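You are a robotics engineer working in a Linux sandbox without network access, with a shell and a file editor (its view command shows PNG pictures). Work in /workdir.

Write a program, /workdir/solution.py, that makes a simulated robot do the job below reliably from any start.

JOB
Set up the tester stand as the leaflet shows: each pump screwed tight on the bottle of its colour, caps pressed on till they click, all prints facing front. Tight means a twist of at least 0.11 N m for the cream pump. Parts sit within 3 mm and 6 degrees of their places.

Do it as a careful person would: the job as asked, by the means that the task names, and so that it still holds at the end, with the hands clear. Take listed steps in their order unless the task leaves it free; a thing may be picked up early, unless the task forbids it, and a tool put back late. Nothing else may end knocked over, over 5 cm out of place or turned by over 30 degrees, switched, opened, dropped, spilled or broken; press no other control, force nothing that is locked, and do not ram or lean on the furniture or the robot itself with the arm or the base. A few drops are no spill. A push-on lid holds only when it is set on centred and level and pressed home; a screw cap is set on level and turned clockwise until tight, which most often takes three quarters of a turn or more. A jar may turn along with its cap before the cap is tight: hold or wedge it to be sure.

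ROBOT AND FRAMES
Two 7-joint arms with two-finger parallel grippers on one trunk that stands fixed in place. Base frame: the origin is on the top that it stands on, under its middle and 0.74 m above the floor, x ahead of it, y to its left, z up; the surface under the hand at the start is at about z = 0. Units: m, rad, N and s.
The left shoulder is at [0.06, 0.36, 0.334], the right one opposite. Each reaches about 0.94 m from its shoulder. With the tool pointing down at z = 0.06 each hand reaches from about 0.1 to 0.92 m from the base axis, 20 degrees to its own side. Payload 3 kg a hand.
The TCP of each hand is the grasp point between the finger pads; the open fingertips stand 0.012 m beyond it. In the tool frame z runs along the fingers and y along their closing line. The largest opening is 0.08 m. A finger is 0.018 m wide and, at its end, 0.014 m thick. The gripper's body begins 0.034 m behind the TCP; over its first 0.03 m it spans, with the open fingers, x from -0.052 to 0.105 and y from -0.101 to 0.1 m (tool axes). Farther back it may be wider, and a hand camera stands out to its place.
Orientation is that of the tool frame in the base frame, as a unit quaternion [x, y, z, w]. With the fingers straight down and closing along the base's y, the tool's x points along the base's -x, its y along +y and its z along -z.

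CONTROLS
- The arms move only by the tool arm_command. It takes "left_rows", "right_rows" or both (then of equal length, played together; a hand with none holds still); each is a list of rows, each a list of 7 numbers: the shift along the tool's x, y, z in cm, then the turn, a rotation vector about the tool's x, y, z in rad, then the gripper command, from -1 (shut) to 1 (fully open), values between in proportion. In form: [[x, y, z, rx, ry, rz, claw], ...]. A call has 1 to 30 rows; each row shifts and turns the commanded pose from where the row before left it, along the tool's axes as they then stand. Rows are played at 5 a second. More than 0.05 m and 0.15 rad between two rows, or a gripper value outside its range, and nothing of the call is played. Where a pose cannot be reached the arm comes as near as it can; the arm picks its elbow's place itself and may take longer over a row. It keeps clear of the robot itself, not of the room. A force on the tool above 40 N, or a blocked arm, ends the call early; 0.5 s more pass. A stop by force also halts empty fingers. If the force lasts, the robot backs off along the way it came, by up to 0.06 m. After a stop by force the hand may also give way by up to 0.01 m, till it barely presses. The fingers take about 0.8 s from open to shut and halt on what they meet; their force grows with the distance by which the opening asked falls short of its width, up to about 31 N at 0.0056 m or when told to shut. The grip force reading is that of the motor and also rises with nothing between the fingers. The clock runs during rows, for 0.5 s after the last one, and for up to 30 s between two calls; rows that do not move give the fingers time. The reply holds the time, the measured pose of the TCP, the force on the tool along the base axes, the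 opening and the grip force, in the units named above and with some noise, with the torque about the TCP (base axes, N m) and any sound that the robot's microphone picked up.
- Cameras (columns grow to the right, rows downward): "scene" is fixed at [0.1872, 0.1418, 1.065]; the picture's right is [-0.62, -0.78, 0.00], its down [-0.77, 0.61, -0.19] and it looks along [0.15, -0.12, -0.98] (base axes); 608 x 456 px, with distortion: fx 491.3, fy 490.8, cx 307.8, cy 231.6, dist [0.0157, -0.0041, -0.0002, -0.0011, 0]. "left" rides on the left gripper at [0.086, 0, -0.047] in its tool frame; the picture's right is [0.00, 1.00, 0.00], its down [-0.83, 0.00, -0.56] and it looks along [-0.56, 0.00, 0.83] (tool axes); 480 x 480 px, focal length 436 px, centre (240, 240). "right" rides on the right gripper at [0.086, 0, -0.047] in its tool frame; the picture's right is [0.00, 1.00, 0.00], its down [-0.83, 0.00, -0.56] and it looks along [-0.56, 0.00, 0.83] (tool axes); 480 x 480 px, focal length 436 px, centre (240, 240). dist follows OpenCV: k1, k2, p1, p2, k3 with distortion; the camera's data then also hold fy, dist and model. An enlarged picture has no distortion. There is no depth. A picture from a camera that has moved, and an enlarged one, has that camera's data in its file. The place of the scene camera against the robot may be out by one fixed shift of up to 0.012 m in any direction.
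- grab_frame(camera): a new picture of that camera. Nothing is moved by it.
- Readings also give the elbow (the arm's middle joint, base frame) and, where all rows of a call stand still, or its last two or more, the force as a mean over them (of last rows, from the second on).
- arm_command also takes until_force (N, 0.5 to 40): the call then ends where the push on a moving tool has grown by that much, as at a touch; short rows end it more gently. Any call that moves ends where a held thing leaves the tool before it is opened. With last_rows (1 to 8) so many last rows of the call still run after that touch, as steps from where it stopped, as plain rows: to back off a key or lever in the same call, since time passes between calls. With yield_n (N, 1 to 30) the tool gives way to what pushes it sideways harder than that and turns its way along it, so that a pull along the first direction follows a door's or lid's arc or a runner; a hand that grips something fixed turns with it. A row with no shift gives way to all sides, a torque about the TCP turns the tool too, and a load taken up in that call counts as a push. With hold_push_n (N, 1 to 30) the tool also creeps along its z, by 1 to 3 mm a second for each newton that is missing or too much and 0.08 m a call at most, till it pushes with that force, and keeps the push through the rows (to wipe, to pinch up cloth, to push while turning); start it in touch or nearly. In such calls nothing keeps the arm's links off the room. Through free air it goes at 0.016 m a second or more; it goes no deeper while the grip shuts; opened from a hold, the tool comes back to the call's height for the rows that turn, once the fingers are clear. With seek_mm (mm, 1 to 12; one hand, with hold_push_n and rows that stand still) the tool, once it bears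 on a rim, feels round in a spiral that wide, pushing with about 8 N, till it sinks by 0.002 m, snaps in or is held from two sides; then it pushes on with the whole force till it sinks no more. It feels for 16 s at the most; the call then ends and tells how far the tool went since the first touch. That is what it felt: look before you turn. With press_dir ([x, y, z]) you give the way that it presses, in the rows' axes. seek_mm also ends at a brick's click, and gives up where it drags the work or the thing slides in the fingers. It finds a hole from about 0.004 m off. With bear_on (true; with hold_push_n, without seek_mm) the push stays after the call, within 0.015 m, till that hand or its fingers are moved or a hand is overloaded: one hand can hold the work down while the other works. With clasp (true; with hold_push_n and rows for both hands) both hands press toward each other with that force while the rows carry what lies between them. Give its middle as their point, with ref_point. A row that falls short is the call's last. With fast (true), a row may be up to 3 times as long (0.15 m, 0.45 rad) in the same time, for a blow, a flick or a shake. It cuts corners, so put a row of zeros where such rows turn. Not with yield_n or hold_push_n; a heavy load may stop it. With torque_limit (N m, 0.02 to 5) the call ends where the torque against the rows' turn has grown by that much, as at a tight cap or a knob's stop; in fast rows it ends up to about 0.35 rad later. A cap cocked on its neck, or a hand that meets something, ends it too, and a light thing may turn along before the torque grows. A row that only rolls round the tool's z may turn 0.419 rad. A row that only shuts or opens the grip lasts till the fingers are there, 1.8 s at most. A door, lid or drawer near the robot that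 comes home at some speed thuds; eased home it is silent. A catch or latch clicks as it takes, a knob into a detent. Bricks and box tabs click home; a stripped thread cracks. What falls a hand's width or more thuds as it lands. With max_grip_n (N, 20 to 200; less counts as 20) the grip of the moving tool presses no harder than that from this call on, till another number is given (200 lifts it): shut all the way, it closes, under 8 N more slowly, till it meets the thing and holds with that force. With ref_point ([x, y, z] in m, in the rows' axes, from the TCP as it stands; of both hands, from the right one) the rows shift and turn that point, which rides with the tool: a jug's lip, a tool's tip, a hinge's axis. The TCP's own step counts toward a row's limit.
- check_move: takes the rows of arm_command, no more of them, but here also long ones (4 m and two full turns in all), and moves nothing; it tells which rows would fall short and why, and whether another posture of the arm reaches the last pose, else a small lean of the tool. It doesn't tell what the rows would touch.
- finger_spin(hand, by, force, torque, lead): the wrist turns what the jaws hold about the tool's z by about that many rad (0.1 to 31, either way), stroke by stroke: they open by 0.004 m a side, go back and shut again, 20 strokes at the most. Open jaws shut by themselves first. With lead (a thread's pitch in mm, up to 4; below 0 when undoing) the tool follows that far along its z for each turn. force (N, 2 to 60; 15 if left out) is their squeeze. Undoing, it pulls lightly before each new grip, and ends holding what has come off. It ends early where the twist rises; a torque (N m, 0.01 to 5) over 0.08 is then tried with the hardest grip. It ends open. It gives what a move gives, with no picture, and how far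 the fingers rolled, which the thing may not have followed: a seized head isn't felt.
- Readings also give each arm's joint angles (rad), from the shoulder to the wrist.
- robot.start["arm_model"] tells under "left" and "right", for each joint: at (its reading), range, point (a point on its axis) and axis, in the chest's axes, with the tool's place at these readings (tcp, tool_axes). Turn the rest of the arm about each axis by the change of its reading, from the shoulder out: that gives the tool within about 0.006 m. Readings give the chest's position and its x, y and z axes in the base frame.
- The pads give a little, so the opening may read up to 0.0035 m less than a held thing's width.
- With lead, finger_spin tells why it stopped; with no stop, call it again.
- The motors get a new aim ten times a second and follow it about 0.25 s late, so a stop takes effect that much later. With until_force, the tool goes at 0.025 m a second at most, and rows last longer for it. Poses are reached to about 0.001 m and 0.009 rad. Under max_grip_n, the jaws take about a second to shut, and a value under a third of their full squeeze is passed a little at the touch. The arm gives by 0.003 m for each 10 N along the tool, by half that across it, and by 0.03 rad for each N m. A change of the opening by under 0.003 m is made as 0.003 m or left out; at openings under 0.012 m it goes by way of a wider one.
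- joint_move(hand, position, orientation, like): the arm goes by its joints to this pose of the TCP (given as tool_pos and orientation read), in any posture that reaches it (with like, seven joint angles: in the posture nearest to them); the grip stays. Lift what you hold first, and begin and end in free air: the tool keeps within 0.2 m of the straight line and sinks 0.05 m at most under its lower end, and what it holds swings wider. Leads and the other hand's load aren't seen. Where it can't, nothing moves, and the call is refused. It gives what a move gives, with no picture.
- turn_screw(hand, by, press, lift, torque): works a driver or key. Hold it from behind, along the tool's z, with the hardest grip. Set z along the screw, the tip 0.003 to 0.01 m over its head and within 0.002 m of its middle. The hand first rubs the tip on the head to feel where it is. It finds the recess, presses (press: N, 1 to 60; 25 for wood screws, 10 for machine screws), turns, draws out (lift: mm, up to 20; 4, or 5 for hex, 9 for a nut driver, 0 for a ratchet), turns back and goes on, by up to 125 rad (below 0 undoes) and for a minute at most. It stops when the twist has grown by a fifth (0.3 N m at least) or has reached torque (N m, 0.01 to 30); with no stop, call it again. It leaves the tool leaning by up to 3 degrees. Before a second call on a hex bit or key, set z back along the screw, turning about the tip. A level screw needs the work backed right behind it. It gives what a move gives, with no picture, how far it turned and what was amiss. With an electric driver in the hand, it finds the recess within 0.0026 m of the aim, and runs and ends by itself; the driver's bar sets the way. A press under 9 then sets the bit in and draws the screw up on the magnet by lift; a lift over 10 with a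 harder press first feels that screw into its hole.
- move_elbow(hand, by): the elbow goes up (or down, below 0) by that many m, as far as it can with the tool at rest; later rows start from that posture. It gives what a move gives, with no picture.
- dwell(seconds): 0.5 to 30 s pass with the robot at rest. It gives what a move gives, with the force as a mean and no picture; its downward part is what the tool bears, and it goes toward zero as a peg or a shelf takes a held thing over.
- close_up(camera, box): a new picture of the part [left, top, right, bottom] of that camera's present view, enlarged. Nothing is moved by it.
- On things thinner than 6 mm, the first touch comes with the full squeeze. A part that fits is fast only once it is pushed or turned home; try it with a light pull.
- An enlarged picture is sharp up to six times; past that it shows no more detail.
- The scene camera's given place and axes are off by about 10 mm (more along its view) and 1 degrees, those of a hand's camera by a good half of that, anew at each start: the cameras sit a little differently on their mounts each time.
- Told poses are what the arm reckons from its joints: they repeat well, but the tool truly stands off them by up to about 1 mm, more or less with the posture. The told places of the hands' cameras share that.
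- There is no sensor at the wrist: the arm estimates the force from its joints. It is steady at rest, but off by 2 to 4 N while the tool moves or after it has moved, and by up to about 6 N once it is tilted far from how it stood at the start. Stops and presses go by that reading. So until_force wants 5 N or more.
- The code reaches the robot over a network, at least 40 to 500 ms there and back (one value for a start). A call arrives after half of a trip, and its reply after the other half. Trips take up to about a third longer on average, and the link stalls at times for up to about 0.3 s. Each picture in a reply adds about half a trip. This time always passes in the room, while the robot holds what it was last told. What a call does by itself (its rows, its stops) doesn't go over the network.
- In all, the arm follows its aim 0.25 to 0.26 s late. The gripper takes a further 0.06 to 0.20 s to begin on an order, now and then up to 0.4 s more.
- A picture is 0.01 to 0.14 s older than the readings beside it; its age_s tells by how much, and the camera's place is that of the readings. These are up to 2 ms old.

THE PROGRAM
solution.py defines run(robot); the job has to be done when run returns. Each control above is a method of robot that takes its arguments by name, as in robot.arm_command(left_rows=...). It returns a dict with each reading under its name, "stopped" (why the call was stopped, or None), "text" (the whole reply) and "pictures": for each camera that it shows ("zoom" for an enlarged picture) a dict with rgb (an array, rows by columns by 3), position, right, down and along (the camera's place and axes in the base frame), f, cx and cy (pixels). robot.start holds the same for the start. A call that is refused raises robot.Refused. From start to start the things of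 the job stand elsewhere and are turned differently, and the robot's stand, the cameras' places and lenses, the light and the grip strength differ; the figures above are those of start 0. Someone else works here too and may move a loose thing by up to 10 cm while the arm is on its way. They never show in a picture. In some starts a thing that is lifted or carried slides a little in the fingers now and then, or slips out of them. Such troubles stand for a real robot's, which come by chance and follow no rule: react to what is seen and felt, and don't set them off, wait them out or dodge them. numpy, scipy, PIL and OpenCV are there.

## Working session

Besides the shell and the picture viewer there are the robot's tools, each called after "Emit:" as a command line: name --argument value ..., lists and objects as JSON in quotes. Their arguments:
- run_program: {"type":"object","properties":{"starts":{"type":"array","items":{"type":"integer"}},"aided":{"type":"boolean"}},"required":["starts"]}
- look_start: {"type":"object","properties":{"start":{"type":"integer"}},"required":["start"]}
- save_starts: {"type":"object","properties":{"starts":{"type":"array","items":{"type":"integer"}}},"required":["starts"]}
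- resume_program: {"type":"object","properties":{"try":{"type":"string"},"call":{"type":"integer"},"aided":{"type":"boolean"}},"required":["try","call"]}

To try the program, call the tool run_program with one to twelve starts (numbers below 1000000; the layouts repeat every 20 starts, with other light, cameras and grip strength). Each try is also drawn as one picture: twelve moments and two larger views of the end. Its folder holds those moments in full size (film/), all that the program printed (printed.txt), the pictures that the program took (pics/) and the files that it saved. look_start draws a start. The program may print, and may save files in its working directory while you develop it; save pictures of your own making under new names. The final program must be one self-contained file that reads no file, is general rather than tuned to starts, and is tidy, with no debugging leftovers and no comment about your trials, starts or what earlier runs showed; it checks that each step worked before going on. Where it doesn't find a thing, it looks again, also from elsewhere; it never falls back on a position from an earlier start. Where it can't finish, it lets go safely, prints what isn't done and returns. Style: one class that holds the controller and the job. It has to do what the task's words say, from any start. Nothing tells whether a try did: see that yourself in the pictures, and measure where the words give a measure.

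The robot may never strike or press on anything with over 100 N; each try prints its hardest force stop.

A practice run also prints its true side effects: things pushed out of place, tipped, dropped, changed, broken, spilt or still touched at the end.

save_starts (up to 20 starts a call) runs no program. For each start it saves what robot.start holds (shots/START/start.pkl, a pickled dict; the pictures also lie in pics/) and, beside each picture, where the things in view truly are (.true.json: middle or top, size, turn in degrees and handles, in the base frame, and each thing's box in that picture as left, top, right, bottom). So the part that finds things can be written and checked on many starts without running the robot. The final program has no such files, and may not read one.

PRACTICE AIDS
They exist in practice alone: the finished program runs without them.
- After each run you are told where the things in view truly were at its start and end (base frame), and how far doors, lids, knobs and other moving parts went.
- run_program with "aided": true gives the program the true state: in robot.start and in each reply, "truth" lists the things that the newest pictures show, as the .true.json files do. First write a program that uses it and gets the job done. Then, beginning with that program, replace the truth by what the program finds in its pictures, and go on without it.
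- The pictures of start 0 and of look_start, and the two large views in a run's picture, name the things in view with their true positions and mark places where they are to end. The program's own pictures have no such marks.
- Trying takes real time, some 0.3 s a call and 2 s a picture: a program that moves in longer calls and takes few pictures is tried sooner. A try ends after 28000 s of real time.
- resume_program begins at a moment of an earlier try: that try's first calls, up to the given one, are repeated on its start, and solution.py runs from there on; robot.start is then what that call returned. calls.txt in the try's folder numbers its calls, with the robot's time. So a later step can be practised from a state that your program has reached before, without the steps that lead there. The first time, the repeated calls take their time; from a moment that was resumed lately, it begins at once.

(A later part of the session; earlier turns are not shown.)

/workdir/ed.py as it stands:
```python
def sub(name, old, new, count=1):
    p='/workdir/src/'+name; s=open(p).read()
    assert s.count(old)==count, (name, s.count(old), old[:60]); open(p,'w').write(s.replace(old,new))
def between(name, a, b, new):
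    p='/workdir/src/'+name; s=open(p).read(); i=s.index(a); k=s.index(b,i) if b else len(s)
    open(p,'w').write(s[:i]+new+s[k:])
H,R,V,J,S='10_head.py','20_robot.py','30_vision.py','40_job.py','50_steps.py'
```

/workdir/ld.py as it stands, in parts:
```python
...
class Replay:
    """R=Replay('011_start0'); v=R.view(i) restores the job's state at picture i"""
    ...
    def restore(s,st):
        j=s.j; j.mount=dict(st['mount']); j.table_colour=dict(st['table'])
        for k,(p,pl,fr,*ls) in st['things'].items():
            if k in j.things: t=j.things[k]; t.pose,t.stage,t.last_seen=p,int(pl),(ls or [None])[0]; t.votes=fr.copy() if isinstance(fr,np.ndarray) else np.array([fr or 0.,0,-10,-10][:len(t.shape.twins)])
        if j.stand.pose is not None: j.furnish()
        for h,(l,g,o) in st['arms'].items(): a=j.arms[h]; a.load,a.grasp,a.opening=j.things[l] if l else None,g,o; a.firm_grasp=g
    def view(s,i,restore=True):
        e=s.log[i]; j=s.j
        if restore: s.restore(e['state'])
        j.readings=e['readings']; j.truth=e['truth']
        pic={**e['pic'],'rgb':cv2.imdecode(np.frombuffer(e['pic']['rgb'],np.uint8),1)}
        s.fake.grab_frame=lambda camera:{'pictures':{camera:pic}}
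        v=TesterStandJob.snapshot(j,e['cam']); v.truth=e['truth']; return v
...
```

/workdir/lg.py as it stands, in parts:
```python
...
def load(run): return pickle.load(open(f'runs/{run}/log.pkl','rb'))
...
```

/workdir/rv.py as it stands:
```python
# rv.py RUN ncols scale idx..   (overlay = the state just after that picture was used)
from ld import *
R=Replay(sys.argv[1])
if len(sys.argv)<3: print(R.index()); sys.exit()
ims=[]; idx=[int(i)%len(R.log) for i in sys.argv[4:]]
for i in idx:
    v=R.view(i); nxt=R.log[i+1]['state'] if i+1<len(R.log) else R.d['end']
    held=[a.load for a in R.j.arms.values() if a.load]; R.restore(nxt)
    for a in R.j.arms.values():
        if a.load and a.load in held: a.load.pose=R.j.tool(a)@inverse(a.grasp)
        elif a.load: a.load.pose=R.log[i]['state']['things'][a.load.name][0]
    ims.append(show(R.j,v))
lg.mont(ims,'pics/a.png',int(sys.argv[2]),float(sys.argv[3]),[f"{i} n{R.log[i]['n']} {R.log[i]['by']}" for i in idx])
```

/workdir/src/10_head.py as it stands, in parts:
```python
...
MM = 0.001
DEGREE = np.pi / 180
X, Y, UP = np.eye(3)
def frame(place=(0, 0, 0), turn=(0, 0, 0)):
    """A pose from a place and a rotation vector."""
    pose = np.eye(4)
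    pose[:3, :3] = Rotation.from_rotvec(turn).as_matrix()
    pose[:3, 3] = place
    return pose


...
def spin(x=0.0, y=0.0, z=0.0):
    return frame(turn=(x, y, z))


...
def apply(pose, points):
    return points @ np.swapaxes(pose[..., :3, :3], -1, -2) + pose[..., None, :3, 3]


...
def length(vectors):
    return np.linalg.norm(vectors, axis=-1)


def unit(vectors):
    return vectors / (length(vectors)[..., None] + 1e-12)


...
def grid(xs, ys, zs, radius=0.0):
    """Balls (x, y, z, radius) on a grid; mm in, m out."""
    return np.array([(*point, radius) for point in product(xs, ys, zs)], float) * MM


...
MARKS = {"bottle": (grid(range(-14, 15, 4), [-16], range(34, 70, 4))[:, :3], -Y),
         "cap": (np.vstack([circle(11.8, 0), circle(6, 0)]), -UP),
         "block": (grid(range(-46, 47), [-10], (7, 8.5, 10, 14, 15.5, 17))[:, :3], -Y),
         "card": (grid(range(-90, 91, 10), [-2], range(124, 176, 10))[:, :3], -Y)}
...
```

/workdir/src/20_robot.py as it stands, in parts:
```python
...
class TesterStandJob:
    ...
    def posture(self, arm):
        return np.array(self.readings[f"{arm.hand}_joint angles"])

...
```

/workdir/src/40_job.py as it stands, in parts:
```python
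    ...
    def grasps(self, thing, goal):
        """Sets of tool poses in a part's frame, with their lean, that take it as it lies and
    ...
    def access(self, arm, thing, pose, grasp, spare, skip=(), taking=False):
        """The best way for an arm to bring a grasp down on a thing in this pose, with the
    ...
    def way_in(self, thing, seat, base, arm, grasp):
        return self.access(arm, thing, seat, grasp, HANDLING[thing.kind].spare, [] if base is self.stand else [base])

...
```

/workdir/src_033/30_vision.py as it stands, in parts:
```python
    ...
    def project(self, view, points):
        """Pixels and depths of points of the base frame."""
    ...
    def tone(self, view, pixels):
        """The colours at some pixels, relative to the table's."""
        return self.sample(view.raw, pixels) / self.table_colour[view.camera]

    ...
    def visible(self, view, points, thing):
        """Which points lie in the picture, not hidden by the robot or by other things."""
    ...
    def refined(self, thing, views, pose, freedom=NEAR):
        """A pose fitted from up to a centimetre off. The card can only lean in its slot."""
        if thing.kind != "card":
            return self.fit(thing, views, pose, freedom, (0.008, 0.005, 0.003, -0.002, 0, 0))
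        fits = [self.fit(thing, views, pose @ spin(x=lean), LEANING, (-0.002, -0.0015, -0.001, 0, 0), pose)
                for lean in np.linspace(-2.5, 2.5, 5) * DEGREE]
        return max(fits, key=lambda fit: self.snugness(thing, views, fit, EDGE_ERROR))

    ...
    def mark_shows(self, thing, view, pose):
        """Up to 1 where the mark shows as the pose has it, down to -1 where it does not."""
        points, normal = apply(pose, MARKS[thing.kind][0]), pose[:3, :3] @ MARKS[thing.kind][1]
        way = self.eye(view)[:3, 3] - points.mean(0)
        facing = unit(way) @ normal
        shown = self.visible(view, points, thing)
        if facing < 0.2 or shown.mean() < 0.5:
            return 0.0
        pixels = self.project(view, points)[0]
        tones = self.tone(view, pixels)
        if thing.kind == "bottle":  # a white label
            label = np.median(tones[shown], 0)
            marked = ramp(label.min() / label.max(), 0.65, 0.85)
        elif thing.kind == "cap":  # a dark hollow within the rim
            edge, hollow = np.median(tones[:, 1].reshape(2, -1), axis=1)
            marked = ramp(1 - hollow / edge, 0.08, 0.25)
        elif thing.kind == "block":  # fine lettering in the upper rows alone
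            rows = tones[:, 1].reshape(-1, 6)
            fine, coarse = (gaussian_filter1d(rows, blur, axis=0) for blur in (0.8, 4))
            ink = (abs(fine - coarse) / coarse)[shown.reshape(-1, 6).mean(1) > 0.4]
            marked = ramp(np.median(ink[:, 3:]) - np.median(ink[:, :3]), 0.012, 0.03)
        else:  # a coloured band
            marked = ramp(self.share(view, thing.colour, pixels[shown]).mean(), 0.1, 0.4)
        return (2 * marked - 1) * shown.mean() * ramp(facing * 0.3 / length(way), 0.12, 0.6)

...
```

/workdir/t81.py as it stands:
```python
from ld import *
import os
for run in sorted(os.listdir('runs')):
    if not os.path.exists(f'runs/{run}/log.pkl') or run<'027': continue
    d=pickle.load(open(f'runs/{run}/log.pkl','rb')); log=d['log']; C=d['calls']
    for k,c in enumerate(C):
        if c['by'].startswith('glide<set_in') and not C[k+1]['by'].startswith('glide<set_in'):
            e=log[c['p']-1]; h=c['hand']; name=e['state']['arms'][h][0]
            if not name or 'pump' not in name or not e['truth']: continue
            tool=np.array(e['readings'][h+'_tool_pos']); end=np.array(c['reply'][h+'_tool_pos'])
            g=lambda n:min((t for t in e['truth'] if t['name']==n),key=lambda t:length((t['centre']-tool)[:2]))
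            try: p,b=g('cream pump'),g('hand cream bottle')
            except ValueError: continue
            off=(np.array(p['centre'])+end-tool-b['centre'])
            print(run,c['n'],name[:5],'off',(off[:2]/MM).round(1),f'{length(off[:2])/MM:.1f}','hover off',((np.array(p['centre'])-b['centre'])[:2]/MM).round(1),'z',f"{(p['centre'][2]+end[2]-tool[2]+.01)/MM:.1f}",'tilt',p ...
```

```bash
cd /workdir && grep -n "block" runs/034_start2117/notes.txt | cut -c1-170 | head; python rv.py 034_start2117 2 1.4 108 109; echo; head -12 runs/034_start2103/notes.txt | cut -c1-200; echo; grep -n -E "green pump|cap 1" runs/034_start2110/notes.txt | cut -c1-190
```

```text
2:[45 70s p20] done a clear way to the price block right  
52:[475 1051s p87]    take block right up [-0. -0.  1.] grasp [-42.   0.  26.] [ 0.  0. -1.] cost 0.5 top 0.135 votes [  0.2  -1.1 -10.2 -11.1]
53:[480 1070s p89] SETBACK the block is no longer where it was seen
54:[486 1084s p91]    locate block ('up [-0.  0.  1.] merit 0.90', 'err [-0.6  0.3  0. ] yaw 179.8 tilt 0.0/0')
55:[492 1094s p94]    take block right up [-0. -0.  1.] grasp [-42.   0.  26.] [ 0.  0. -1.] cost 1.1 top 0.135 votes [ 0.7 -1.8 -0.7 -1.8]
56:[507 1126s p97]    load 96 block  [0.6 0.2 0.1] [-0.  0. -0.] err [ 0.5 -0.1 -0.3] yaw 0.2 tilt 19.9/20 base [0.  0.3]
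57:[509 1129s p98]    load 97 block  [0.4 0.2 0.1] [-0.  0.  0.] err [-0.4  1.   0.1] yaw 0.0 tilt 20.3/20 base [-0.2  0.5]
58:[517 1138s p100] done the price block in its slot right err [0.1 0.  0. ] yaw -0.0 tilt 0.0/0 
65:[555 1209s p110] LEFT ['the block as the leaflet shows it']

[51 81s p20] done a survey of the table right  
[53 104s p21] done a clear way to the price block right  
[53 104s p21]    take green bottle left up [-0. -0.  1.] grasp [ 0.  0. 72.] [ 0.  0. -1.] cost 1.6 top 0.135 votes [0.9 0. ]
[69 142s p23] SETBACK the green bottle cannot be set in as it lies in the fingers
[70 143s p23] SETBACK the green bottle cannot be set in as it lies in the fingers
[70 143s p23]    set_down green bottle [ 0.4498  0.5061 -0.    ] [ 0. -0.  1.]
[83 161s p27]    locate green bottle ('up [0. 0. 1.] merit 0.82', 'err [ 0.5  0.3 -0.5] yaw -1.4 tilt 0.0/0')
[85 166s p28]    take green bottle left up [-0.  0.  1.] grasp [ 0.  0. 72.] [ 0.  0. -1.] cost 1.6 top 0.135 votes [1.2 0. ]
[99 193s p31]    load 30 green bottle  [-0.5 -0.1 -0. ] [-0.  0.  0.] err [-0.2 -0.2  0.3] yaw 0.3 tilt 0.2/0 base [ 0.2 -0.2]
[106 207s p33]    load 32 green bottle SLID [ 0.2 -0.3 -0. ] [-0.2 -0.6 -0. ] err [-0.3  0.5 -0.5] yaw -0.2 tilt 0.8/1 base [-0.2 -0.4]
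[114 220s p35] done the green bottle in its socket right err [-0.1  1.  -0.5] yaw -0.0 tilt 0.0/0 
[119 234s p36]    take pink bottle left up [0. 0. 1.] grasp [ 0.  0. 74.] [-0.   -0.26 -0.97] cost 1.4 top 0.135 votes [ 0.5 -1. ]

21:[176 415s p49] SETBACK no arm can move the green pump
22:[180 426s p51]    locate green pump ('up [ 0. -0.  1.] merit 0.88', 'err [-1.  -0.4  0. ] tilt 0.0/0')
23:[180 426s p51]    take green pump left up [-0. -0.  1.] grasp [-4.  0. 17.] [ 0.42  0.   -0.91] cost 4.6 top 0.156 votes [0.]
24:[200 470s p55]    load 54 green pump SLID [ 0.5 -0.3 -1.1] [ 0.5 -0.  -0.2] err [-0.6  0.1 -0.8] tilt 0.7/1 base [ 1.  -0.3]
25:[202 473s p56]    load 55 green pump  [-1.4  0.5  0.6] [-0.  0.  0.] err [ 0.8 -0.4 -0.6] tilt 0.3/0 base [1.2 0. ]
27:[206 502s p56] SETBACK the green pump stopped 3 mm short of its seat
28:[207 505s p56]    set_down green pump [ 0.5516 -0.1867  0.074 ] [ 0. -0.  1.]
29:[223 544s p60]    locate green pump ('up [ 1.  0. -0.] merit 0.89', 'err [-0.1  0.7 -0. ] tilt 90.0/90')
30:[223 544s p60]    take green pump left up [ 1.  0. -0.] grasp [3. 0. 9.] [-0.82 -0.   -0.57] cost 2.2 top 0.135 votes [0.]
31:[239 578s p64]    load 63 green pump SLID [ 0.5  0.2 -1.3] [-0.2 -0.2  0.3] err [-1.3  0.3 -0.1] tilt 0.5/0 base [0. 0.]
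32:[241 582s p65]    load 64 green pump  [-0.4  0.   0.6] [ 0.  0. -0.] err [-0.9  0.3 -0.1] tilt 0.3/0 base [ 1.1 -0.1]
34:[253 618s p67] done the green pump on its bottle right err [-0.1  0.3 -0. ] tilt 0.0/0 
36:[294 738s p70] done the green pump screwed tight right err [-0.1  0.3 -0. ] tilt 0.0/0 
49:[432 1070s p88]    take cap 1 left up [0. 0. 1.] grasp [ 0.  0. 20.] [ 0.  0. -1.] cost 1.9 top 0.135 votes [  0.  -12.9]
50:[453 1117s p92]    load 91 cap 1 SLID [ 1.9 -0.  -0.3] [ 0.3  1.  -0. ] err [-0.7  0.3 -0. ] tilt 1.1/0 base [-0.4 -0.1]
51:[455 1120s p93]    load 92 cap 1  [-0.2  0.  -0. ] [-0. -0.  0.] err [-0.8  0.3 -0.4] tilt 0.3/1 base [-0.5 -0.5]
52:[462 1130s p95] SETBACK the cap 1 does not sit in its place
54:[468 1142s p97]    locate cap 1 False
55:[473 1157s p98]    locate cap 1 ('up [-0.  0.  1.] merit 0.86', '')
56:[473 1157s p98]    take cap 1 left up [ 0.  0. -1.] grasp [-4.  0. 12.] [0.71 0.   0.71] cost 3.8 top 0.135 votes [1. 0.]
57:[483 1205s p100]    set_down cap 1 [0.3442 0.5503 0.0225] [-0.94 -0.   -0.34]
58:[497 1234s p104]    locate cap 1 ('up [ 1.  0. -0.] merit 0.81', 'err [ 0.3 -0.3 -0.5] tilt 90.0/90')
59:[499 1238s p105]    take cap 1 left up [ 1. -0. -0.] grasp [ 4.  0. 17.] [-0.71  0.   -0.71] cost 6.1 top 0.135 votes [1. 0.]
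60:[514 1275s p108]    load 107 cap 1  [-0.6  0.1  0.6] [ 0.  0. -0.] err [ 0.8 -0.6 -0.6] tilt 0.3/0 base [ 0.9 -1. ]
61:[516 1277s p109]    load 108 cap 1  [-0.7  0.   0.6] [ 0.  0. -0.] err [-0.2 -0.6 -0.7] tilt 0.2/0 base [ 0.5 -1.1]
62:[523 1288s p111] SETBACK the cap 1 does not sit in its place
63:[527 1299s p113]    locate cap 1 ('up [-0.  0.  1.] merit 0.84', 'err [-0.3 -0.3  0.3] tilt 0.0/0')
64:[527 1299s p113] done a cap on the green pump left err [-0.3 -0.3  0.3] tilt 0.0/0 
66:[542 1320s p113] done the green pump's cap pressed home left err [-0.1  0.3 -1.5] tilt 0.0/0 
```

View /workdir/pics/a.png

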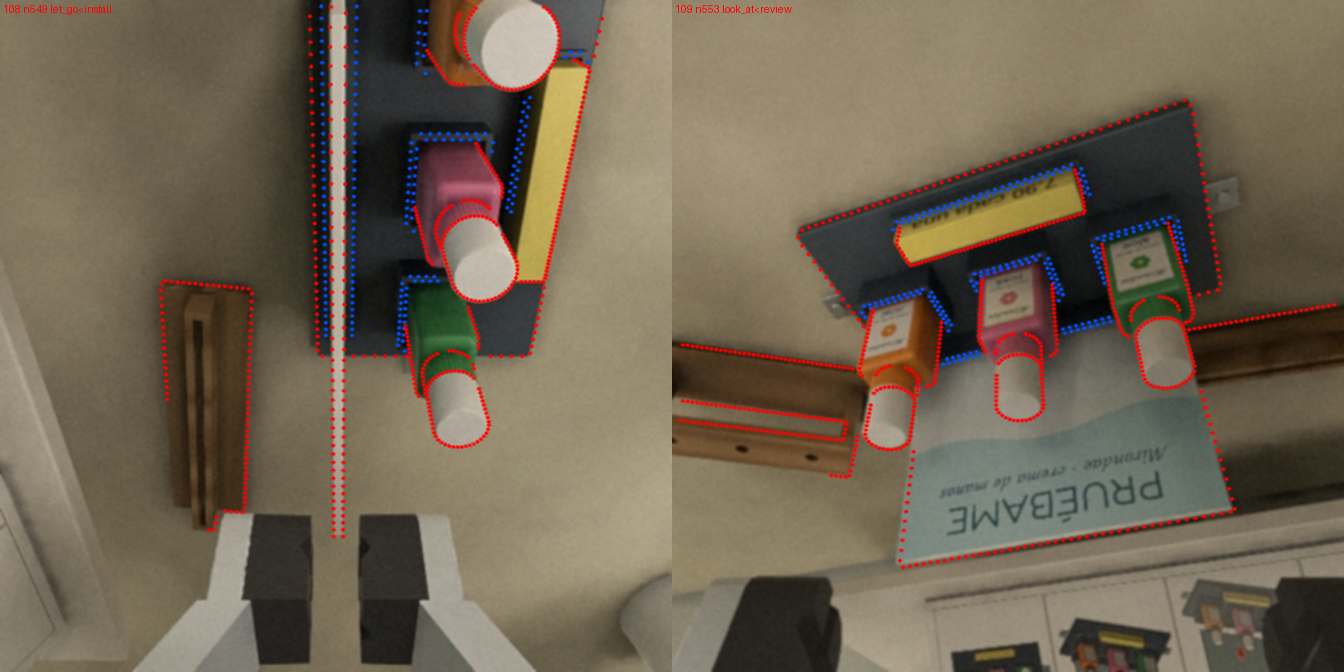

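```bash
cd /workdir && cat > t86.py <<'E'
# rectified block faces, by truth
from ld import *
import os
out=[]
for run in sorted(os.listdir('runs')):
    if not os.path.exists(f'runs/{run}/log.pkl') or run<'027' or run[:3] in('033','028','029','030'): continue
    R=Replay(run); j=R.j; B=j.things['block']; last=R.d['end']
    for i,e in enumerate(R.log):
        t=[t for t in e['truth'] if t['name']=='price block']
        if not t or t[0]['tilt']>1 or e['cam']=='scene' or t[0]['centre'][2]>.026: continue
        pose=frame(np.array(t[0]['centre'])-[0,0,.013],(0,0,t[0]['yaw']*DEGREE)); way=np.array(e['pic']['position'])-pose[:3,3]
        f=-unit(way)@pose[:3,1]
        if abs(f)*.3/length(way)<.2: continue
        R.restore(e['state']); j.mount=dict(last['mount']); j.table_colour=dict(last['table']); v=R.view(i,False)
        for n,x in j.things.items():
            if x.pose is None and n!='block':
                x.pose=next((q['state']['things'][n][0] for q in R.log[i:] if q['state']['things'][n][0] is not None),None)
        face=pose if f>0 else pose@spin(z=np.pi)
        if j.visible(v,apply(face,MARKS['block'][0]),B).mean()<.5: continue
        face=j.refined(B,[v],face)
        G=grid(np.arange(-60,60.1,.5),[-10],np.arange(0,26.1,.5))[:,:3]; P=apply(face,G)
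        im=j.tone(v,j.project(v,P)[0]).reshape(241,53,3); vis=j.visible(v,P,B).reshape(241,53)
        out.append(dict(run=run,i=i,front=f>0,q=abs(f)*.3/length(way),im=im,vis=vis,old=j.mark_shows(B,v,face),seated=pose[2,3]>.005))
pickle.dump(out,open('bfaces.pkl','wb')); print(len(out))
E
timeout 560 python t86.py; cat > t87.py <<'E'
import pickle,numpy as np,cv2
F=pickle.load(open('bfaces.pkl','rb')); best={}
for f in F:
    k=int(f['run'].split('start')[1])%20
    s=f['q']*f['vis'].mean()**2
    if f['front'] and s>best.get(k,(0,))[0]: best[k]=(s,f)
T=[]
for k in sorted(best):
    f=best[k][1]; im=np.clip(f['im'].transpose(1,0,2)[::-1]/np.median(f['im'][...,1])*190,0,255).astype(np.uint8); im=cv2.resize(im,None,fx=1.7,fy=1.7)
    cv2.putText(im,f"{k} {f['old']:.1f}",(2,12),0,.45,(255,0,0)); T.append(np.pad(im,((2,2),(2,2),(0,0))))
while len(T)%3: T.append(T[0]*0)
cv2.imwrite('pics/a.png',np.vstack([np.hstack(T[i:i+3]) for i in range(0,len(T),3)])[...,::-1])
E
python t87.py
```

```text
499
```

View /workdir/pics/a.png

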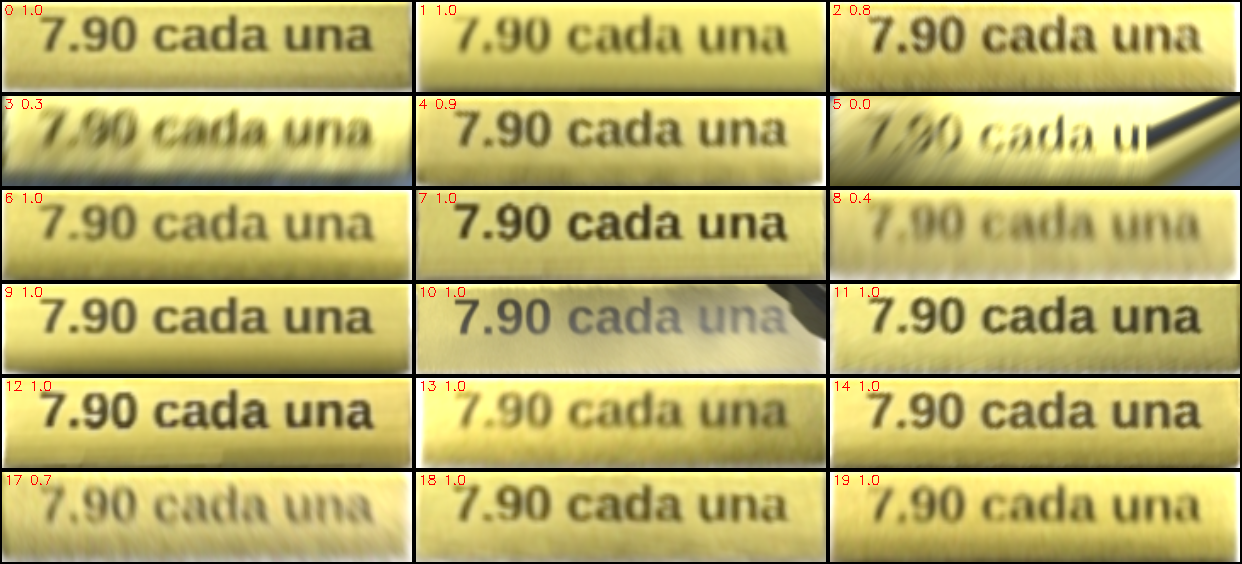

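```bash
cd /workdir && cat > t88.py <<'E'
from ld import *
F=pickle.load(open('bfaces.pkl','rb'))
def score(f,flip,mode):
    im,vis=f['im'][...,1],f['vis']
    if flip: im,vis=im[::-1,::-1],vis[::-1,::-1]
    ix=np.ix_((np.arange(-46,47)+60)*2,(np.array((7,8.5,10,14,15.5,17))*2).astype(int)); rows,sh=im[ix],vis[ix]
    fine,coarse=(gaussian_filter1d(rows,b,axis=0) for b in(.8,4))
    ink=(abs(fine-coarse)/(coarse if mode==0 else coarse.max(1,keepdims=True)))[sh.mean(1)>.4]
    return np.median(ink[:,3:])-np.median(ink[:,:3])
for mode in(0,1):
  for seated in (False,True):
    for name,sel,flip in(('front',True,0),('flipped',True,1),('back',False,0)):
        S=np.array([(score(f,flip,mode),f['q']) for f in F if f['front']==sel and f['seated']==seated])
        if len(S): print(mode,seated,name,len(S),np.percentile(S[:,0],[0,3,10,50,90,97,100]).round(3),'q>.4',np.percentile(S[S[:,1]>.4,0],[0,5,50,95,100]).round(3) if (S[:,1]>.4).any() else '')
print([(f['run'][-4:],f['i'],round(f['old'],1),round(f['q'],2)) for f in F if not f['seated'] and f['old']*(2*f['front']-1)<-.1])
E
python t88.py | sed 's/np.float64//g'
```

```text
0 False front 262 [0.018 0.036 0.054 0.108 0.179 0.195 0.224] q>.4 [0.054 0.072 0.144 0.195 0.224]
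0 False flipped 262 [-0.247 -0.194 -0.184 -0.099 -0.048 -0.027 -0.011] q>.4 [-0.247 -0.194 -0.14  -0.062 -0.044]
0 False back 134 [-0.008 -0.005 -0.003 -0.001  0.001  0.001  0.002] q>.4 [-0.003 -0.003 -0.     0.001  0.002]
0 True front 56 [0.008 0.013 0.019 0.068 0.144 0.157 0.161] q>.4 [0.016 0.026 0.103 0.154 0.161]
0 True flipped 56 [-0.149 -0.142 -0.119 -0.044 -0.     0.01   0.014] q>.4 [-0.149 -0.147 -0.045 -0.002  0.005]
0 True back 47 [-0.032 -0.028 -0.017 -0.005 -0.001  0.001  0.003] q>.4 [-0.032 -0.03  -0.018 -0.007 -0.006]
1 False front 262 [0.016 0.031 0.043 0.081 0.132 0.144 0.164] q>.4 [0.041 0.058 0.113 0.145 0.164]
1 False flipped 262 [-0.184 -0.144 -0.135 -0.08  -0.039 -0.025 -0.01 ] q>.4 [-0.184 -0.144 -0.112 -0.053 -0.039]
1 False back 134 [-0.007 -0.003 -0.002 -0.     0.001  0.002  0.003] q>.4 [-0.002 -0.002  0.     0.002  0.002]
1 True front 56 [0.008 0.013 0.019 0.061 0.125 0.132 0.146] q>.4 [0.013 0.025 0.091 0.134 0.146]
1 True flipped 56 [-0.125 -0.121 -0.116 -0.041 -0.006  0.001  0.008] q>.4 [-0.12  -0.118 -0.046 -0.006  0.001]
1 True back 47 [-0.013 -0.008 -0.004  0.     0.004  0.005  0.009] q>.4 [-0.008 -0.008 -0.001  0.005  0.006]
[]
```

```bash
cd /workdir && python - <<'E'
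from ed import *
sub(V,'ink = (abs(fine - coarse) / coarse)[shown','ink = (abs(fine - coarse) / coarse.max(1, keepdims=True))[shown')
sub(V,'np.median(ink[:, :3]), 0.012, 0.03)','np.median(ink[:, :3]), 0.004, 0.02)')
E
awk '$1>=54 && $1<=80' runs/034_start2103/moves.txt | cut -c1-150; cat > t89.py <<'E'
from ld import *
R=Replay('034_start2103'); j=R.j; R.view(22); j.floor=0
th=j.things['green bottle']; a=j.arms['left']
for lean,gs in j.grasps(th,UP):
    for g in gs:
        w=j.way_in(th,th.seat,j.stand,a,g); t=j.access(a,th,th.pose,g,.011,taking=True)
        print(lean,g[:3,0].round(1),t and round(t.cost,1),w and (round(w.cost,1),w.top,w.posture.round(2)))
    break
E
python t89.py
```

```text
54 117s p21 r joint swing<swing<travel<take_turn<take<take<fetch< [0.4418, -0.2336, 0.2283] F [-0.6, -0.5, 1.0] w 0.08  
55 120s p21 r joint swing<swing<travel<take_turn<take<take<fetch< [0.2187, -0.5866, 0.2451] F [1.2, -2.8, 2.3] w 0.08  
56 122s p21 r joint swing<travel<take_turn<take<take<fetch<instal [-0.1005, -0.7101, 0.413] F [-0.8, -0.7, 0.8] w 0.08  
57 125s p21 l joint swing<travel<take_turn<take<take<fetch<instal [0.4499, 0.5069, 0.207] F [-0.6, 0.5, -0.1] w 0.08  
58 126s p21 l arm_c set_fingers<take<take<fetch<install<attempt<a [0.4498, 0.5069, 0.2071] F [-0.7, 0.7, -0.1] w 0.066  
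60 128s p22 l arm_c glide<take<take<fetch<install<attempt<attempt [0.4498, 0.5055, 0.12] F [0.0, -0.2, 1.3] w 0.066  
62 130s p23 l arm_c glide<settle<take<take<fetch<install<attempt< [0.4496, 0.5058, 0.12] F [-1.0, -0.7, 0.8] w 0.066  
63 133s p23 l arm_c glide<blocked<grip<take<take<fetch<install<at [0.4492, 0.5065, 0.0717] F [-0.3, 0.2, -0.2] w 0.066  
64 134s p23 l arm_c glide<settle<grip<take<take<fetch<install<att [0.4499, 0.5058, 0.0727] F [-0.4, -0.5, 0.3] w 0.066  
65 135s p23 l arm_c glide<settle<grip<take<take<fetch<install<att [0.4506, 0.5062, 0.0721] F [-1.0, -1.1, -1.1] w 0.066  
66 136s p23 l arm_c glide<settle<grip<take<take<fetch<install<att [0.4492, 0.5061, 0.072] F [-0.3, -0.4, -0.2] w 0.066  
67 138s p23 l arm_c set_fingers<grip<take<take<fetch<install<atte [0.4492, 0.5061, 0.072] F [-0.3, -0.3, 0.0] w 0.0423  
68 140s p23 l arm_c glide<blocked<lift<take<take<fetch<install<at [0.4491, 0.5065, 0.1018] F [0.4, -0.4, -1.4] w 0.0423  
69 142s p23 l arm_c glide<lift<take<take<fetch<install<attempt<at [0.4496, 0.5054, 0.1867] F [-1.0, -0.6, -2.4] w 0.0423  
70 143s p23 l arm_c glide<back_out<back_out<attempt<attempt<work< [0.4501, 0.5071, 0.2071] F [-1.2, -1.0, -0.8] w 0.0423  
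71 144s p23 l joint swing<travel<take_turn<set_down<set_down<put_ [0.4503, 0.5068, 0.2066] F [0.7, -0.8, -1.0] w 0.0423  
72 147s p23 l arm_c glide<set_down<set_down<put_back<attempt<atte [0.4486, 0.5055, 0.1019] F [-1.2, -0.3, -1.1] w 0.0423  
73 150s p23 l arm_c glide<set_down<set_down<put_back<attempt<atte [0.4501, 0.5065, 0.0718] F [-0.3, 0.2, 2.2] w 0.0423  
74 151s p23 l arm_c set_fingers<let_go<set_down<set_down<put_back [0.4492, 0.5058, 0.0709] F [-0.8, -0.1, 0.2] w 0.0663  
75 152s p23 l arm_c let_go<set_down<set_down<put_back<attempt<att [0.4492, 0.5057, 0.071] F [-0.7, -0.3, 0.1] w 0.0663  
76 154s p23 l arm_c glide<let_go<set_down<set_down<put_back<attem [0.4506, 0.5069, 0.1111] F [-0.6, 0.4, 0.2] w 0.0663  
78 156s p24 l arm_c glide<let_go<set_down<set_down<put_back<attem [0.4501, 0.5061, 0.2075] F [-0.2, 0.1, 0.1] w 0.0663  
80 158s p25 l joint swing<travel<take_turn<look_at<search<inspect [0.418, 0.507, 0.2944] F [-0.1, 0.9, -0.6] w 0.0663  
0 [-1.  0. -0.] None (np.float64(4.4), np.float64(0.075), array([ 2.39,  0.82, -1.9 ,  2.92,  1.06,  0.91, -2.05]))
0 [-0. -1. -0.] 1.1 (np.float64(4.6), np.float64(0.15799999814590468), array([-0.56, -0.92,  0.87,  2.87,  0.75,  1.1 , -0.33]))
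0 [ 1. -0. -0.] None (np.float64(3.7), np.float64(0.075), array([ 2.41,  0.79, -1.92,  2.92,  1.04,  0.88,  1.11]))
0 [ 0.  1. -0.] None None
```

```bash
cd /workdir && sed -i "s/run<'027'/run<'034'/" t81.py && python t81.py | awk '{print}' | grep -E "SEEK|2114|2110" ; grep -n -E "pump|cap 2|card|SEEK" runs/034_start2114/notes.txt | cut -c1-170
```

```text
034_start2110 205 green off [-1.9  1.3] 2.3 hover off [1. 0.] z 107.3 tilt 0 SEEK
034_start2110 246 green off [ 2.  -1.5] 2.5 hover off [ 1. -1.] z 107.1 tilt 0 SEEK
034_start2110 315 pink  off [-0.5 -0.2] 0.5 hover off [-1.  0.] z 102.1 tilt 1 
034_start2110 382 orang off [0.2 0.2] 0.3 hover off [0. 0.] z 102.1 tilt 1 
034_start2111 265 pink  off [1.8 0.8] 2.0 hover off [0. 0.] z 107.2 tilt 0 SEEK
034_start2114 154 green off [ 0.  -0.1] 0.1 hover off [-1.  0.] z 102.3 tilt 0 
034_start2114 224 pink  off [ 0.8 -0.2] 0.8 hover off [-2.  0.] z 107.2 tilt 1 SEEK
034_start2114 253 pink  off [-0.2  1.8] 1.8 hover off [-2.  1.] z 106.4 tilt 0 SEEK
034_start2114 324 orang off [-2.3  0.1] 2.3 hover off [-1.  1.] z 107.1 tilt 0 SEEK
034_start2114 342 orang off [-2.2  1.1] 2.5 hover off [-1.  1.] z 106.9 tilt 0 SEEK
034_start2114 380 orang off [0.1 1. ] 1.0 hover off [-1.  0.] z 107.1 tilt 0 SEEK
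14:[128 264s p39] SEEK None {'time': 283.4, 'the right tool went since the first touch': [0.001, 0.0007, 0.0009]}
16:[134 290s p41]    take green pump right up [0. 0. 1.] grasp [ 0.  0. 14.] [ 0.  0. -1.] cost 0.3 top 0.121 votes [0.]
17:[147 320s p44]    load 43 green pump  [ 0.2 -0.1  0. ] [-0. -0.  0.] err [ 0.   0.  -0.2] tilt 0.3/0 base [ 0.5 -0.2]
18:[149 322s p45]    load 44 green pump  [-0.4 -0.1  0. ] [-0.  0.  0.] err [ 0.3 -0.1 -0.5] tilt 0.1/0 base [ 0.3 -0.4]
19:[160 343s p47] done the green pump on its bottle right err [-0.5  1.5  0. ] tilt 0.0/0 
21:[202 465s p50] done the green pump screwed tight right err [-0.5  0.5  0. ] tilt 0.0/0 
22:[202 465s p50]    take pink pump right up [0. 0. 1.] grasp [-4.  0. 17.] [ 0.42  0.   -0.91] cost 4.5 top 0.121 votes [0.]
23:[219 502s p53]    load 52 pink pump  [-1.2  0.2  0.5] [-0.  0.  0.] err [1.4 0.2 0.4] tilt 0.6/1 base [ 0.9 -0.3]
24:[221 504s p54]    load 53 pink pump  [-0.3 -0.1  0.1] [-0.  0.  0.] err [ 0.4  0.4 -0.1] tilt 0.1/1 base [ 1.2 -0.7]
25:[225 515s p54] SEEK None {'time': 532.4, 'the right tool went since the first touch': [0.001, 0.0027, -0.0005]}
26:[225 532s p54] SETBACK the pink pump stopped 5 mm short of its seat
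27:[236 558s p56]    load 55 pink pump SLID [ 0.2 -0.1 -0.6] [ 0.2  4.7 -0.1] err [-0.4  0.3 -0.1] tilt 4.8/5 base [0.9 0.3]
30:[248 589s p57]    load 56 pink pump  [-1.   0.3  0.4] [-0.  0.  0.] err [ 0.7 -0.1  0.3] tilt 0.1/0 base [0.9 0.5]
31:[250 592s p58]    load 57 pink pump  [-0.7 -0.   0.3] [-0.  0.  0.] err [ 0.5 -0.3  0.1] tilt 0.1/0 base [1.2 0.1]
33:[254 603s p58] SEEK stopped in row 3 (right hand): it sank and bears again, or is held from two sides; the commanded pose is now the measured one {'time': 615.1, 'the 
34:[260 621s p60] done the pink pump on its bottle right err [-0.4  1.5  0. ] tilt 0.0/0 
36:[300 740s p63] done the pink pump screwed tight right err [-0.4  0.5  0. ] tilt 0.0/0 
37:[300 740s p63]    take orange pump right up [0. 0. 1.] grasp [-2.  0. 16.] [ 0.26  0.   -0.97] cost 0.5 top 0.121 votes [0.]
38:[318 776s p66]    load 65 orange pump  [-0.8  0.3  0.2] [-0.  0.  0.] err [0.5 0.6 0.1] tilt 0.1/0 base [0.7 0.2]
39:[320 778s p67]    load 66 orange pump  [-0.7 -0.2  0.2] [-0.  0.  0.] err [ 1.  -0.1 -0. ] tilt 0.5/0 base [ 0.8 -0.2]
40:[325 790s p67] SEEK None {'time': 807.7, 'the right tool went since the first touch': [-0.0027, -0.0001, -0.0009]}
41:[325 808s p67] SETBACK the orange pump stopped 4 mm short of its seat
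42:[332 822s p69]    load 68 orange pump SLID [ 0.5 -0.1  0.4] [ 0.7 -3.6 -0.2] err [-0.4  0.2 -0.1] tilt 3.7/4 base [-0.2 -0.3]
43:[338 838s p70]    load 69 orange pump  [-0.9  0.1  0.3] [-0.  0.  0.] err [ 0.6  1.1 -0.1] tilt 0.1/0 base [-0.5 -0.6]
44:[340 841s p71]    load 70 orange pump  [-0.9  0.2  0.3] [ 0.  0. -0.] err [ 0.4  0.5 -0. ] tilt 0.3/0 base [-0.3 -0.5]
45:[343 851s p71] SEEK None {'time': 868.5, 'the right tool went since the first touch': [-0.0002, 0.0028, 0.0009]}
46:[343 868s p71] SETBACK the orange pump stopped 6 mm short of its seat
47:[344 871s p71]    set_down orange pump [ 0.519  -0.2679  0.074 ] [-0.  0.  1.]
48:[357 898s p75]    locate orange pump ('up [-0.  0.  1.] merit 0.81', 'err [0.4 0.5 0. ] tilt 0.0/0')
49:[357 898s p75]    take orange pump right up [-0.  0.  1.] grasp [-2.  0. 16.] [ 0.26  0.   -0.97] cost 0.9 top 0.121 votes [0.]
50:[371 935s p78]    load 77 orange pump  [-0.7 -0.3  0.2] [ 0.  0. -0.] err [ 0.7 -0.2 -0. ] tilt 0.1/0 base [ 0.1 -0.7]
51:[376 946s p80]    load 79 orange pump SLID [-0.2 -0.1 -0.3] [ 0.1  0.1 -0. ] err [ 0.1 -0.1 -0.3] tilt 0.3/0 base [ 0.1 -0.7]
52:[381 960s p80] SEEK None {'time': 977.6, 'the right tool went since the first touch': [-0.0042, -0.0046, -0.0045]}
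53:[387 985s p82] done the orange pump on its bottle left err [-0.3  0.5  0. ] tilt 0.0/0 
55:[428 1110s p85] done the orange pump screwed tight left err [-0.3  0.5  0. ] tilt 0.0/0 
59:[456 1162s p91] done a cap on the green pump left err [-0.5  0.5  0.3] tilt 0.0/0 
61:[473 1186s p91] done the green pump's cap pressed home left err [-0.5  0.5 -1.5] tilt 0.0/0 
62:[473 1186s p91]    take cap 2 left up [ 0. -0.  1.] grasp [ 0.  0. 20.] [ 0.  0. -1.] cost 3.0 top 0.135 votes [  0.  -13.3]
63:[489 1224s p94]    load 93 cap 2  [-0.   0.2 -0. ] [0. 0. 0.] err [ 0.8 -0.4  0.4] tilt 0.0/0 base [ 0.2 -0.3]
64:[491 1227s p95]    load 94 cap 2  [-0.3 -0.1  0. ] [0. 0. 0.] err [ 0.   0.  -0.1] tilt 0.2/0 base [-0.1 -0.7]
66:[501 1242s p97] SETBACK the cap 2 does not sit in its place
67:[505 1248s p99]    locate cap 2 False
68:[507 1263s p100]    locate cap 2 False
69:[523 1306s p107]    locate cap 2 False
70:[539 1352s p114]    locate cap 2 False
71:[553 1383s p121]    locate cap 2 ('up [1.   0.01 0.02] merit 0.77', 'err [0.4 0.4 1.1] tilt 88.6/89')
72:[566 1439s p123]    locate cap 2 ('up [ 0.03 -0.02  1.  ] merit 0.62', 'err [ 0.2 -0.1 -0.9] tilt 2.1/0')
73:[577 1487s p125]    locate cap 2 ('up [ 1. -0.  0.] merit 0.78', 'err [ 0.6 -0.  -0.5] tilt 90.0/90')
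74:[579 1491s p126]    take cap 2 right up [ 1. -0. -0.] grasp [ 4.  0. 17.] [-0.71 -0.   -0.71] cost 3.7 top 0.135 votes [ 0.  -1.1]
75:[597 1535s p129]    load 128 cap 2  [ 0.4 -0.2 -0.4] [-0.  0.  0.] err [ 0.1 -0.5  0.4] tilt 0.2/0 base [-0.3 -0.7]
76:[599 1538s p130]    load 129 cap 2  [ 0.5 -0.6 -0.5] [ 0.  0. -0.] err [ 0.4  0.1 -0.1] tilt 0.3/0 base [-0.6 -1.2]
77:[606 1549s p132] done a cap on the pink pump right err [-0.4  1.5  0.3] tilt 0.0/0 
79:[625 1578s p132] done the pink pump's cap pressed home right err [-0.4  1.5 -1.5] tilt 0.0/0 
83:[652 1634s p138] done a cap on the orange pump left err [-0.3  1.5  0.3] tilt 0.0/0 
85:[670 1660s p138] done the orange pump's cap pressed home left err [-0.3  1.5 -1.5] tilt 0.0/0 
90:[699 1717s p146]    take card left up [ 0. -0.  1.] grasp [-30.   0. 170.] [ 0.  0. -1.] cost 1.9 top 0.162 votes [1.6 0. ]
92:[716 1755s p150]    load 149 card SLID [-0.1  0.1 -0.1] [-0.  -0.   0.2] err [ 0.4 -0.1  0.1] yaw -0.0 tilt 0.1/0 base [ 0.3 -0.6]
93:[719 1759s p152]    load 151 card SLID [ 0.2 -0.3 -0.6] [-0.1 -0.1 -0. ] err [ 0.9 -0.  -0.4] yaw -0.0 tilt 0.2/0 base [ 0.6 -0.3]
94:[721 1764s p152] SEEK None {'time': 1776.3, 'the left tool went since the first touch': [-0.0015, 0.0092, 0.0029]}
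95:[721 1776s p152] SETBACK the card stopped 3 mm short of its seat
96:[731 1798s p154]    load 153 card SLID [2.6 0.1 1.5] [ 0.   2.9 -0.2] err [-0.2 -1.   0.7] yaw -0.1 tilt 2.9/3 base [ 0.3 -0.3]
97:[740 1816s p156]    load 155 card SLID [-2.2 -0.3 -0.6] [0.  0.3 0.2] err [-0.1  0.5  0.2] yaw 0.5 tilt 0.3/0 base [ 0.5 -0.6]
98:[743 1820s p158]    load 157 card SLID [ 0.1  0.1 -0.5] [0.1 0.  0.1] err [ 0.1  0.3 -1. ] yaw 0.2 tilt 0.3/0 base [ 0.5 -0.4]
99:[753 1836s p160] done the card in its slot right err [-0.4  0.6  0. ] yaw 0.1 tilt 0.0/0 
```

```bash
cd /workdir; cat > t90.py <<'E'
from ld import *
def T(r,h): return frame(r[h+'_tool_pos'],Rotation.from_quat(r[h+'_orientation']).as_rotvec())
for run in sorted(glob.glob('runs/034*')):
    C=[c for c in pickle.load(open(run+'/log.pkl','rb'))['calls'] if c['by']!='REFUSED']; E=[]; prev=None; pe=None
    for a,c in zip(C,C[1:]):
        h=c['hand']
        if c['control']!='arm_command' or c['reply']['stopped'] or 'seek_mm' in c['k'] or 'press' in c['by']: pe=None; continue
        P=T(a['reply'],h); P0=P.copy()
        for r in c['k'][h+'_rows']: P=P@frame(np.array(r[:3])/100,r[3:6])
        e=(T(c['reply'],h)-P)[:3,3]/MM; d=(P-P0)[:3,3]/MM
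        E.append((length(d),*e,*(pe if pe is not None else [np.nan]*3),*unit(d))); pe=e if length(d)>0 else pe
    E=np.array(E); s=run[-4:]
    for lo,hi in((-1,0),(0,3),(3,40),(40,300)):
        k=(E[:,0]>lo)&(E[:,0]<=hi); kk=k&~np.isnan(E[:,4])
        s+=f" | n{k.sum()} rms {np.sqrt((E[k,1:4]**2).mean()):.2f} corr {np.corrcoef(E[kk,1:4].ravel(),E[kk,4:7].ravel())[0,1]:.2f} along {(E[k,1:4]*E[k,7:]).sum(1).mean():.2f}"
    print(s)
E
python t90.py
```

```text
2100 | n96 rms 0.19 corr -0.29 along 0.00 | n68 rms 0.41 corr -0.46 along 0.25 | n39 rms 0.39 corr -0.12 along -0.15 | n61 rms 0.41 corr -0.46 along -0.05
2101 | n113 rms 0.24 corr -0.37 along 0.00 | n84 rms 0.42 corr -0.48 along 0.32 | n54 rms 0.38 corr -0.20 along -0.13 | n67 rms 0.40 corr -0.19 along 0.05
2103 | n98 rms 0.26 corr -0.23 along 0.00 | n77 rms 0.40 corr -0.41 along 0.25 | n40 rms 0.54 corr -0.41 along -0.31 | n70 rms 0.51 corr -0.34 along 0.03
2104 | n92 rms 0.23 corr -0.17 along 0.00 | n87 rms 0.38 corr -0.45 along 0.27 | n41 rms 0.44 corr -0.17 along -0.22 | n55 rms 0.47 corr -0.35 along 0.04
2106 | n92 rms 0.21 corr -0.34 along 0.00 | n88 rms 0.42 corr -0.46 along 0.30 | n39 rms 0.43 corr -0.08 along -0.14 | n58 rms 0.47 corr -0.29 along 0.02
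2107 | n86 rms 0.30 corr -0.30 along 0.00 | n67 rms 0.41 corr -0.54 along 0.33 | n35 rms 0.48 corr -0.33 along -0.25 | n50 rms 0.40 corr -0.19 along 0.04
2110 | n108 rms 0.46 corr -0.04 along 0.00 | n86 rms 0.41 corr -0.43 along 0.25 | n57 rms 0.69 corr -0.17 along -0.21 | n72 rms 0.57 corr -0.08 along -0.00
2111 | n97 rms 0.26 corr -0.27 along 0.00 | n90 rms 0.42 corr -0.41 along 0.28 | n46 rms 0.48 corr -0.22 along -0.24 | n63 rms 0.64 corr -0.34 along -0.01
2113 | n92 rms 0.22 corr -0.23 along 0.00 | n68 rms 0.40 corr -0.44 along 0.27 | n36 rms 0.41 corr -0.21 along -0.09 | n61 rms 0.45 corr -0.41 along 0.00
2114 | n105 rms 0.28 corr -0.41 along 0.00 | n101 rms 0.43 corr -0.45 along 0.30 | n39 rms 0.47 corr -0.11 along -0.10 | n90 rms 0.73 corr -0.14 along -0.12
2117 | n94 rms 0.24 corr -0.16 along 0.00 | n83 rms 0.40 corr -0.48 along 0.27 | n36 rms 0.37 corr -0.24 along -0.08 | n62 rms 0.41 corr -0.17 along 0.11
2118 | n96 rms 0.21 corr -0.19 along 0.00 | n65 rms 0.41 corr -0.28 along 0.21 | n40 rms 0.47 corr -0.02 along -0.20 | n64 rms 0.40 corr -0.22 along -0.09
```

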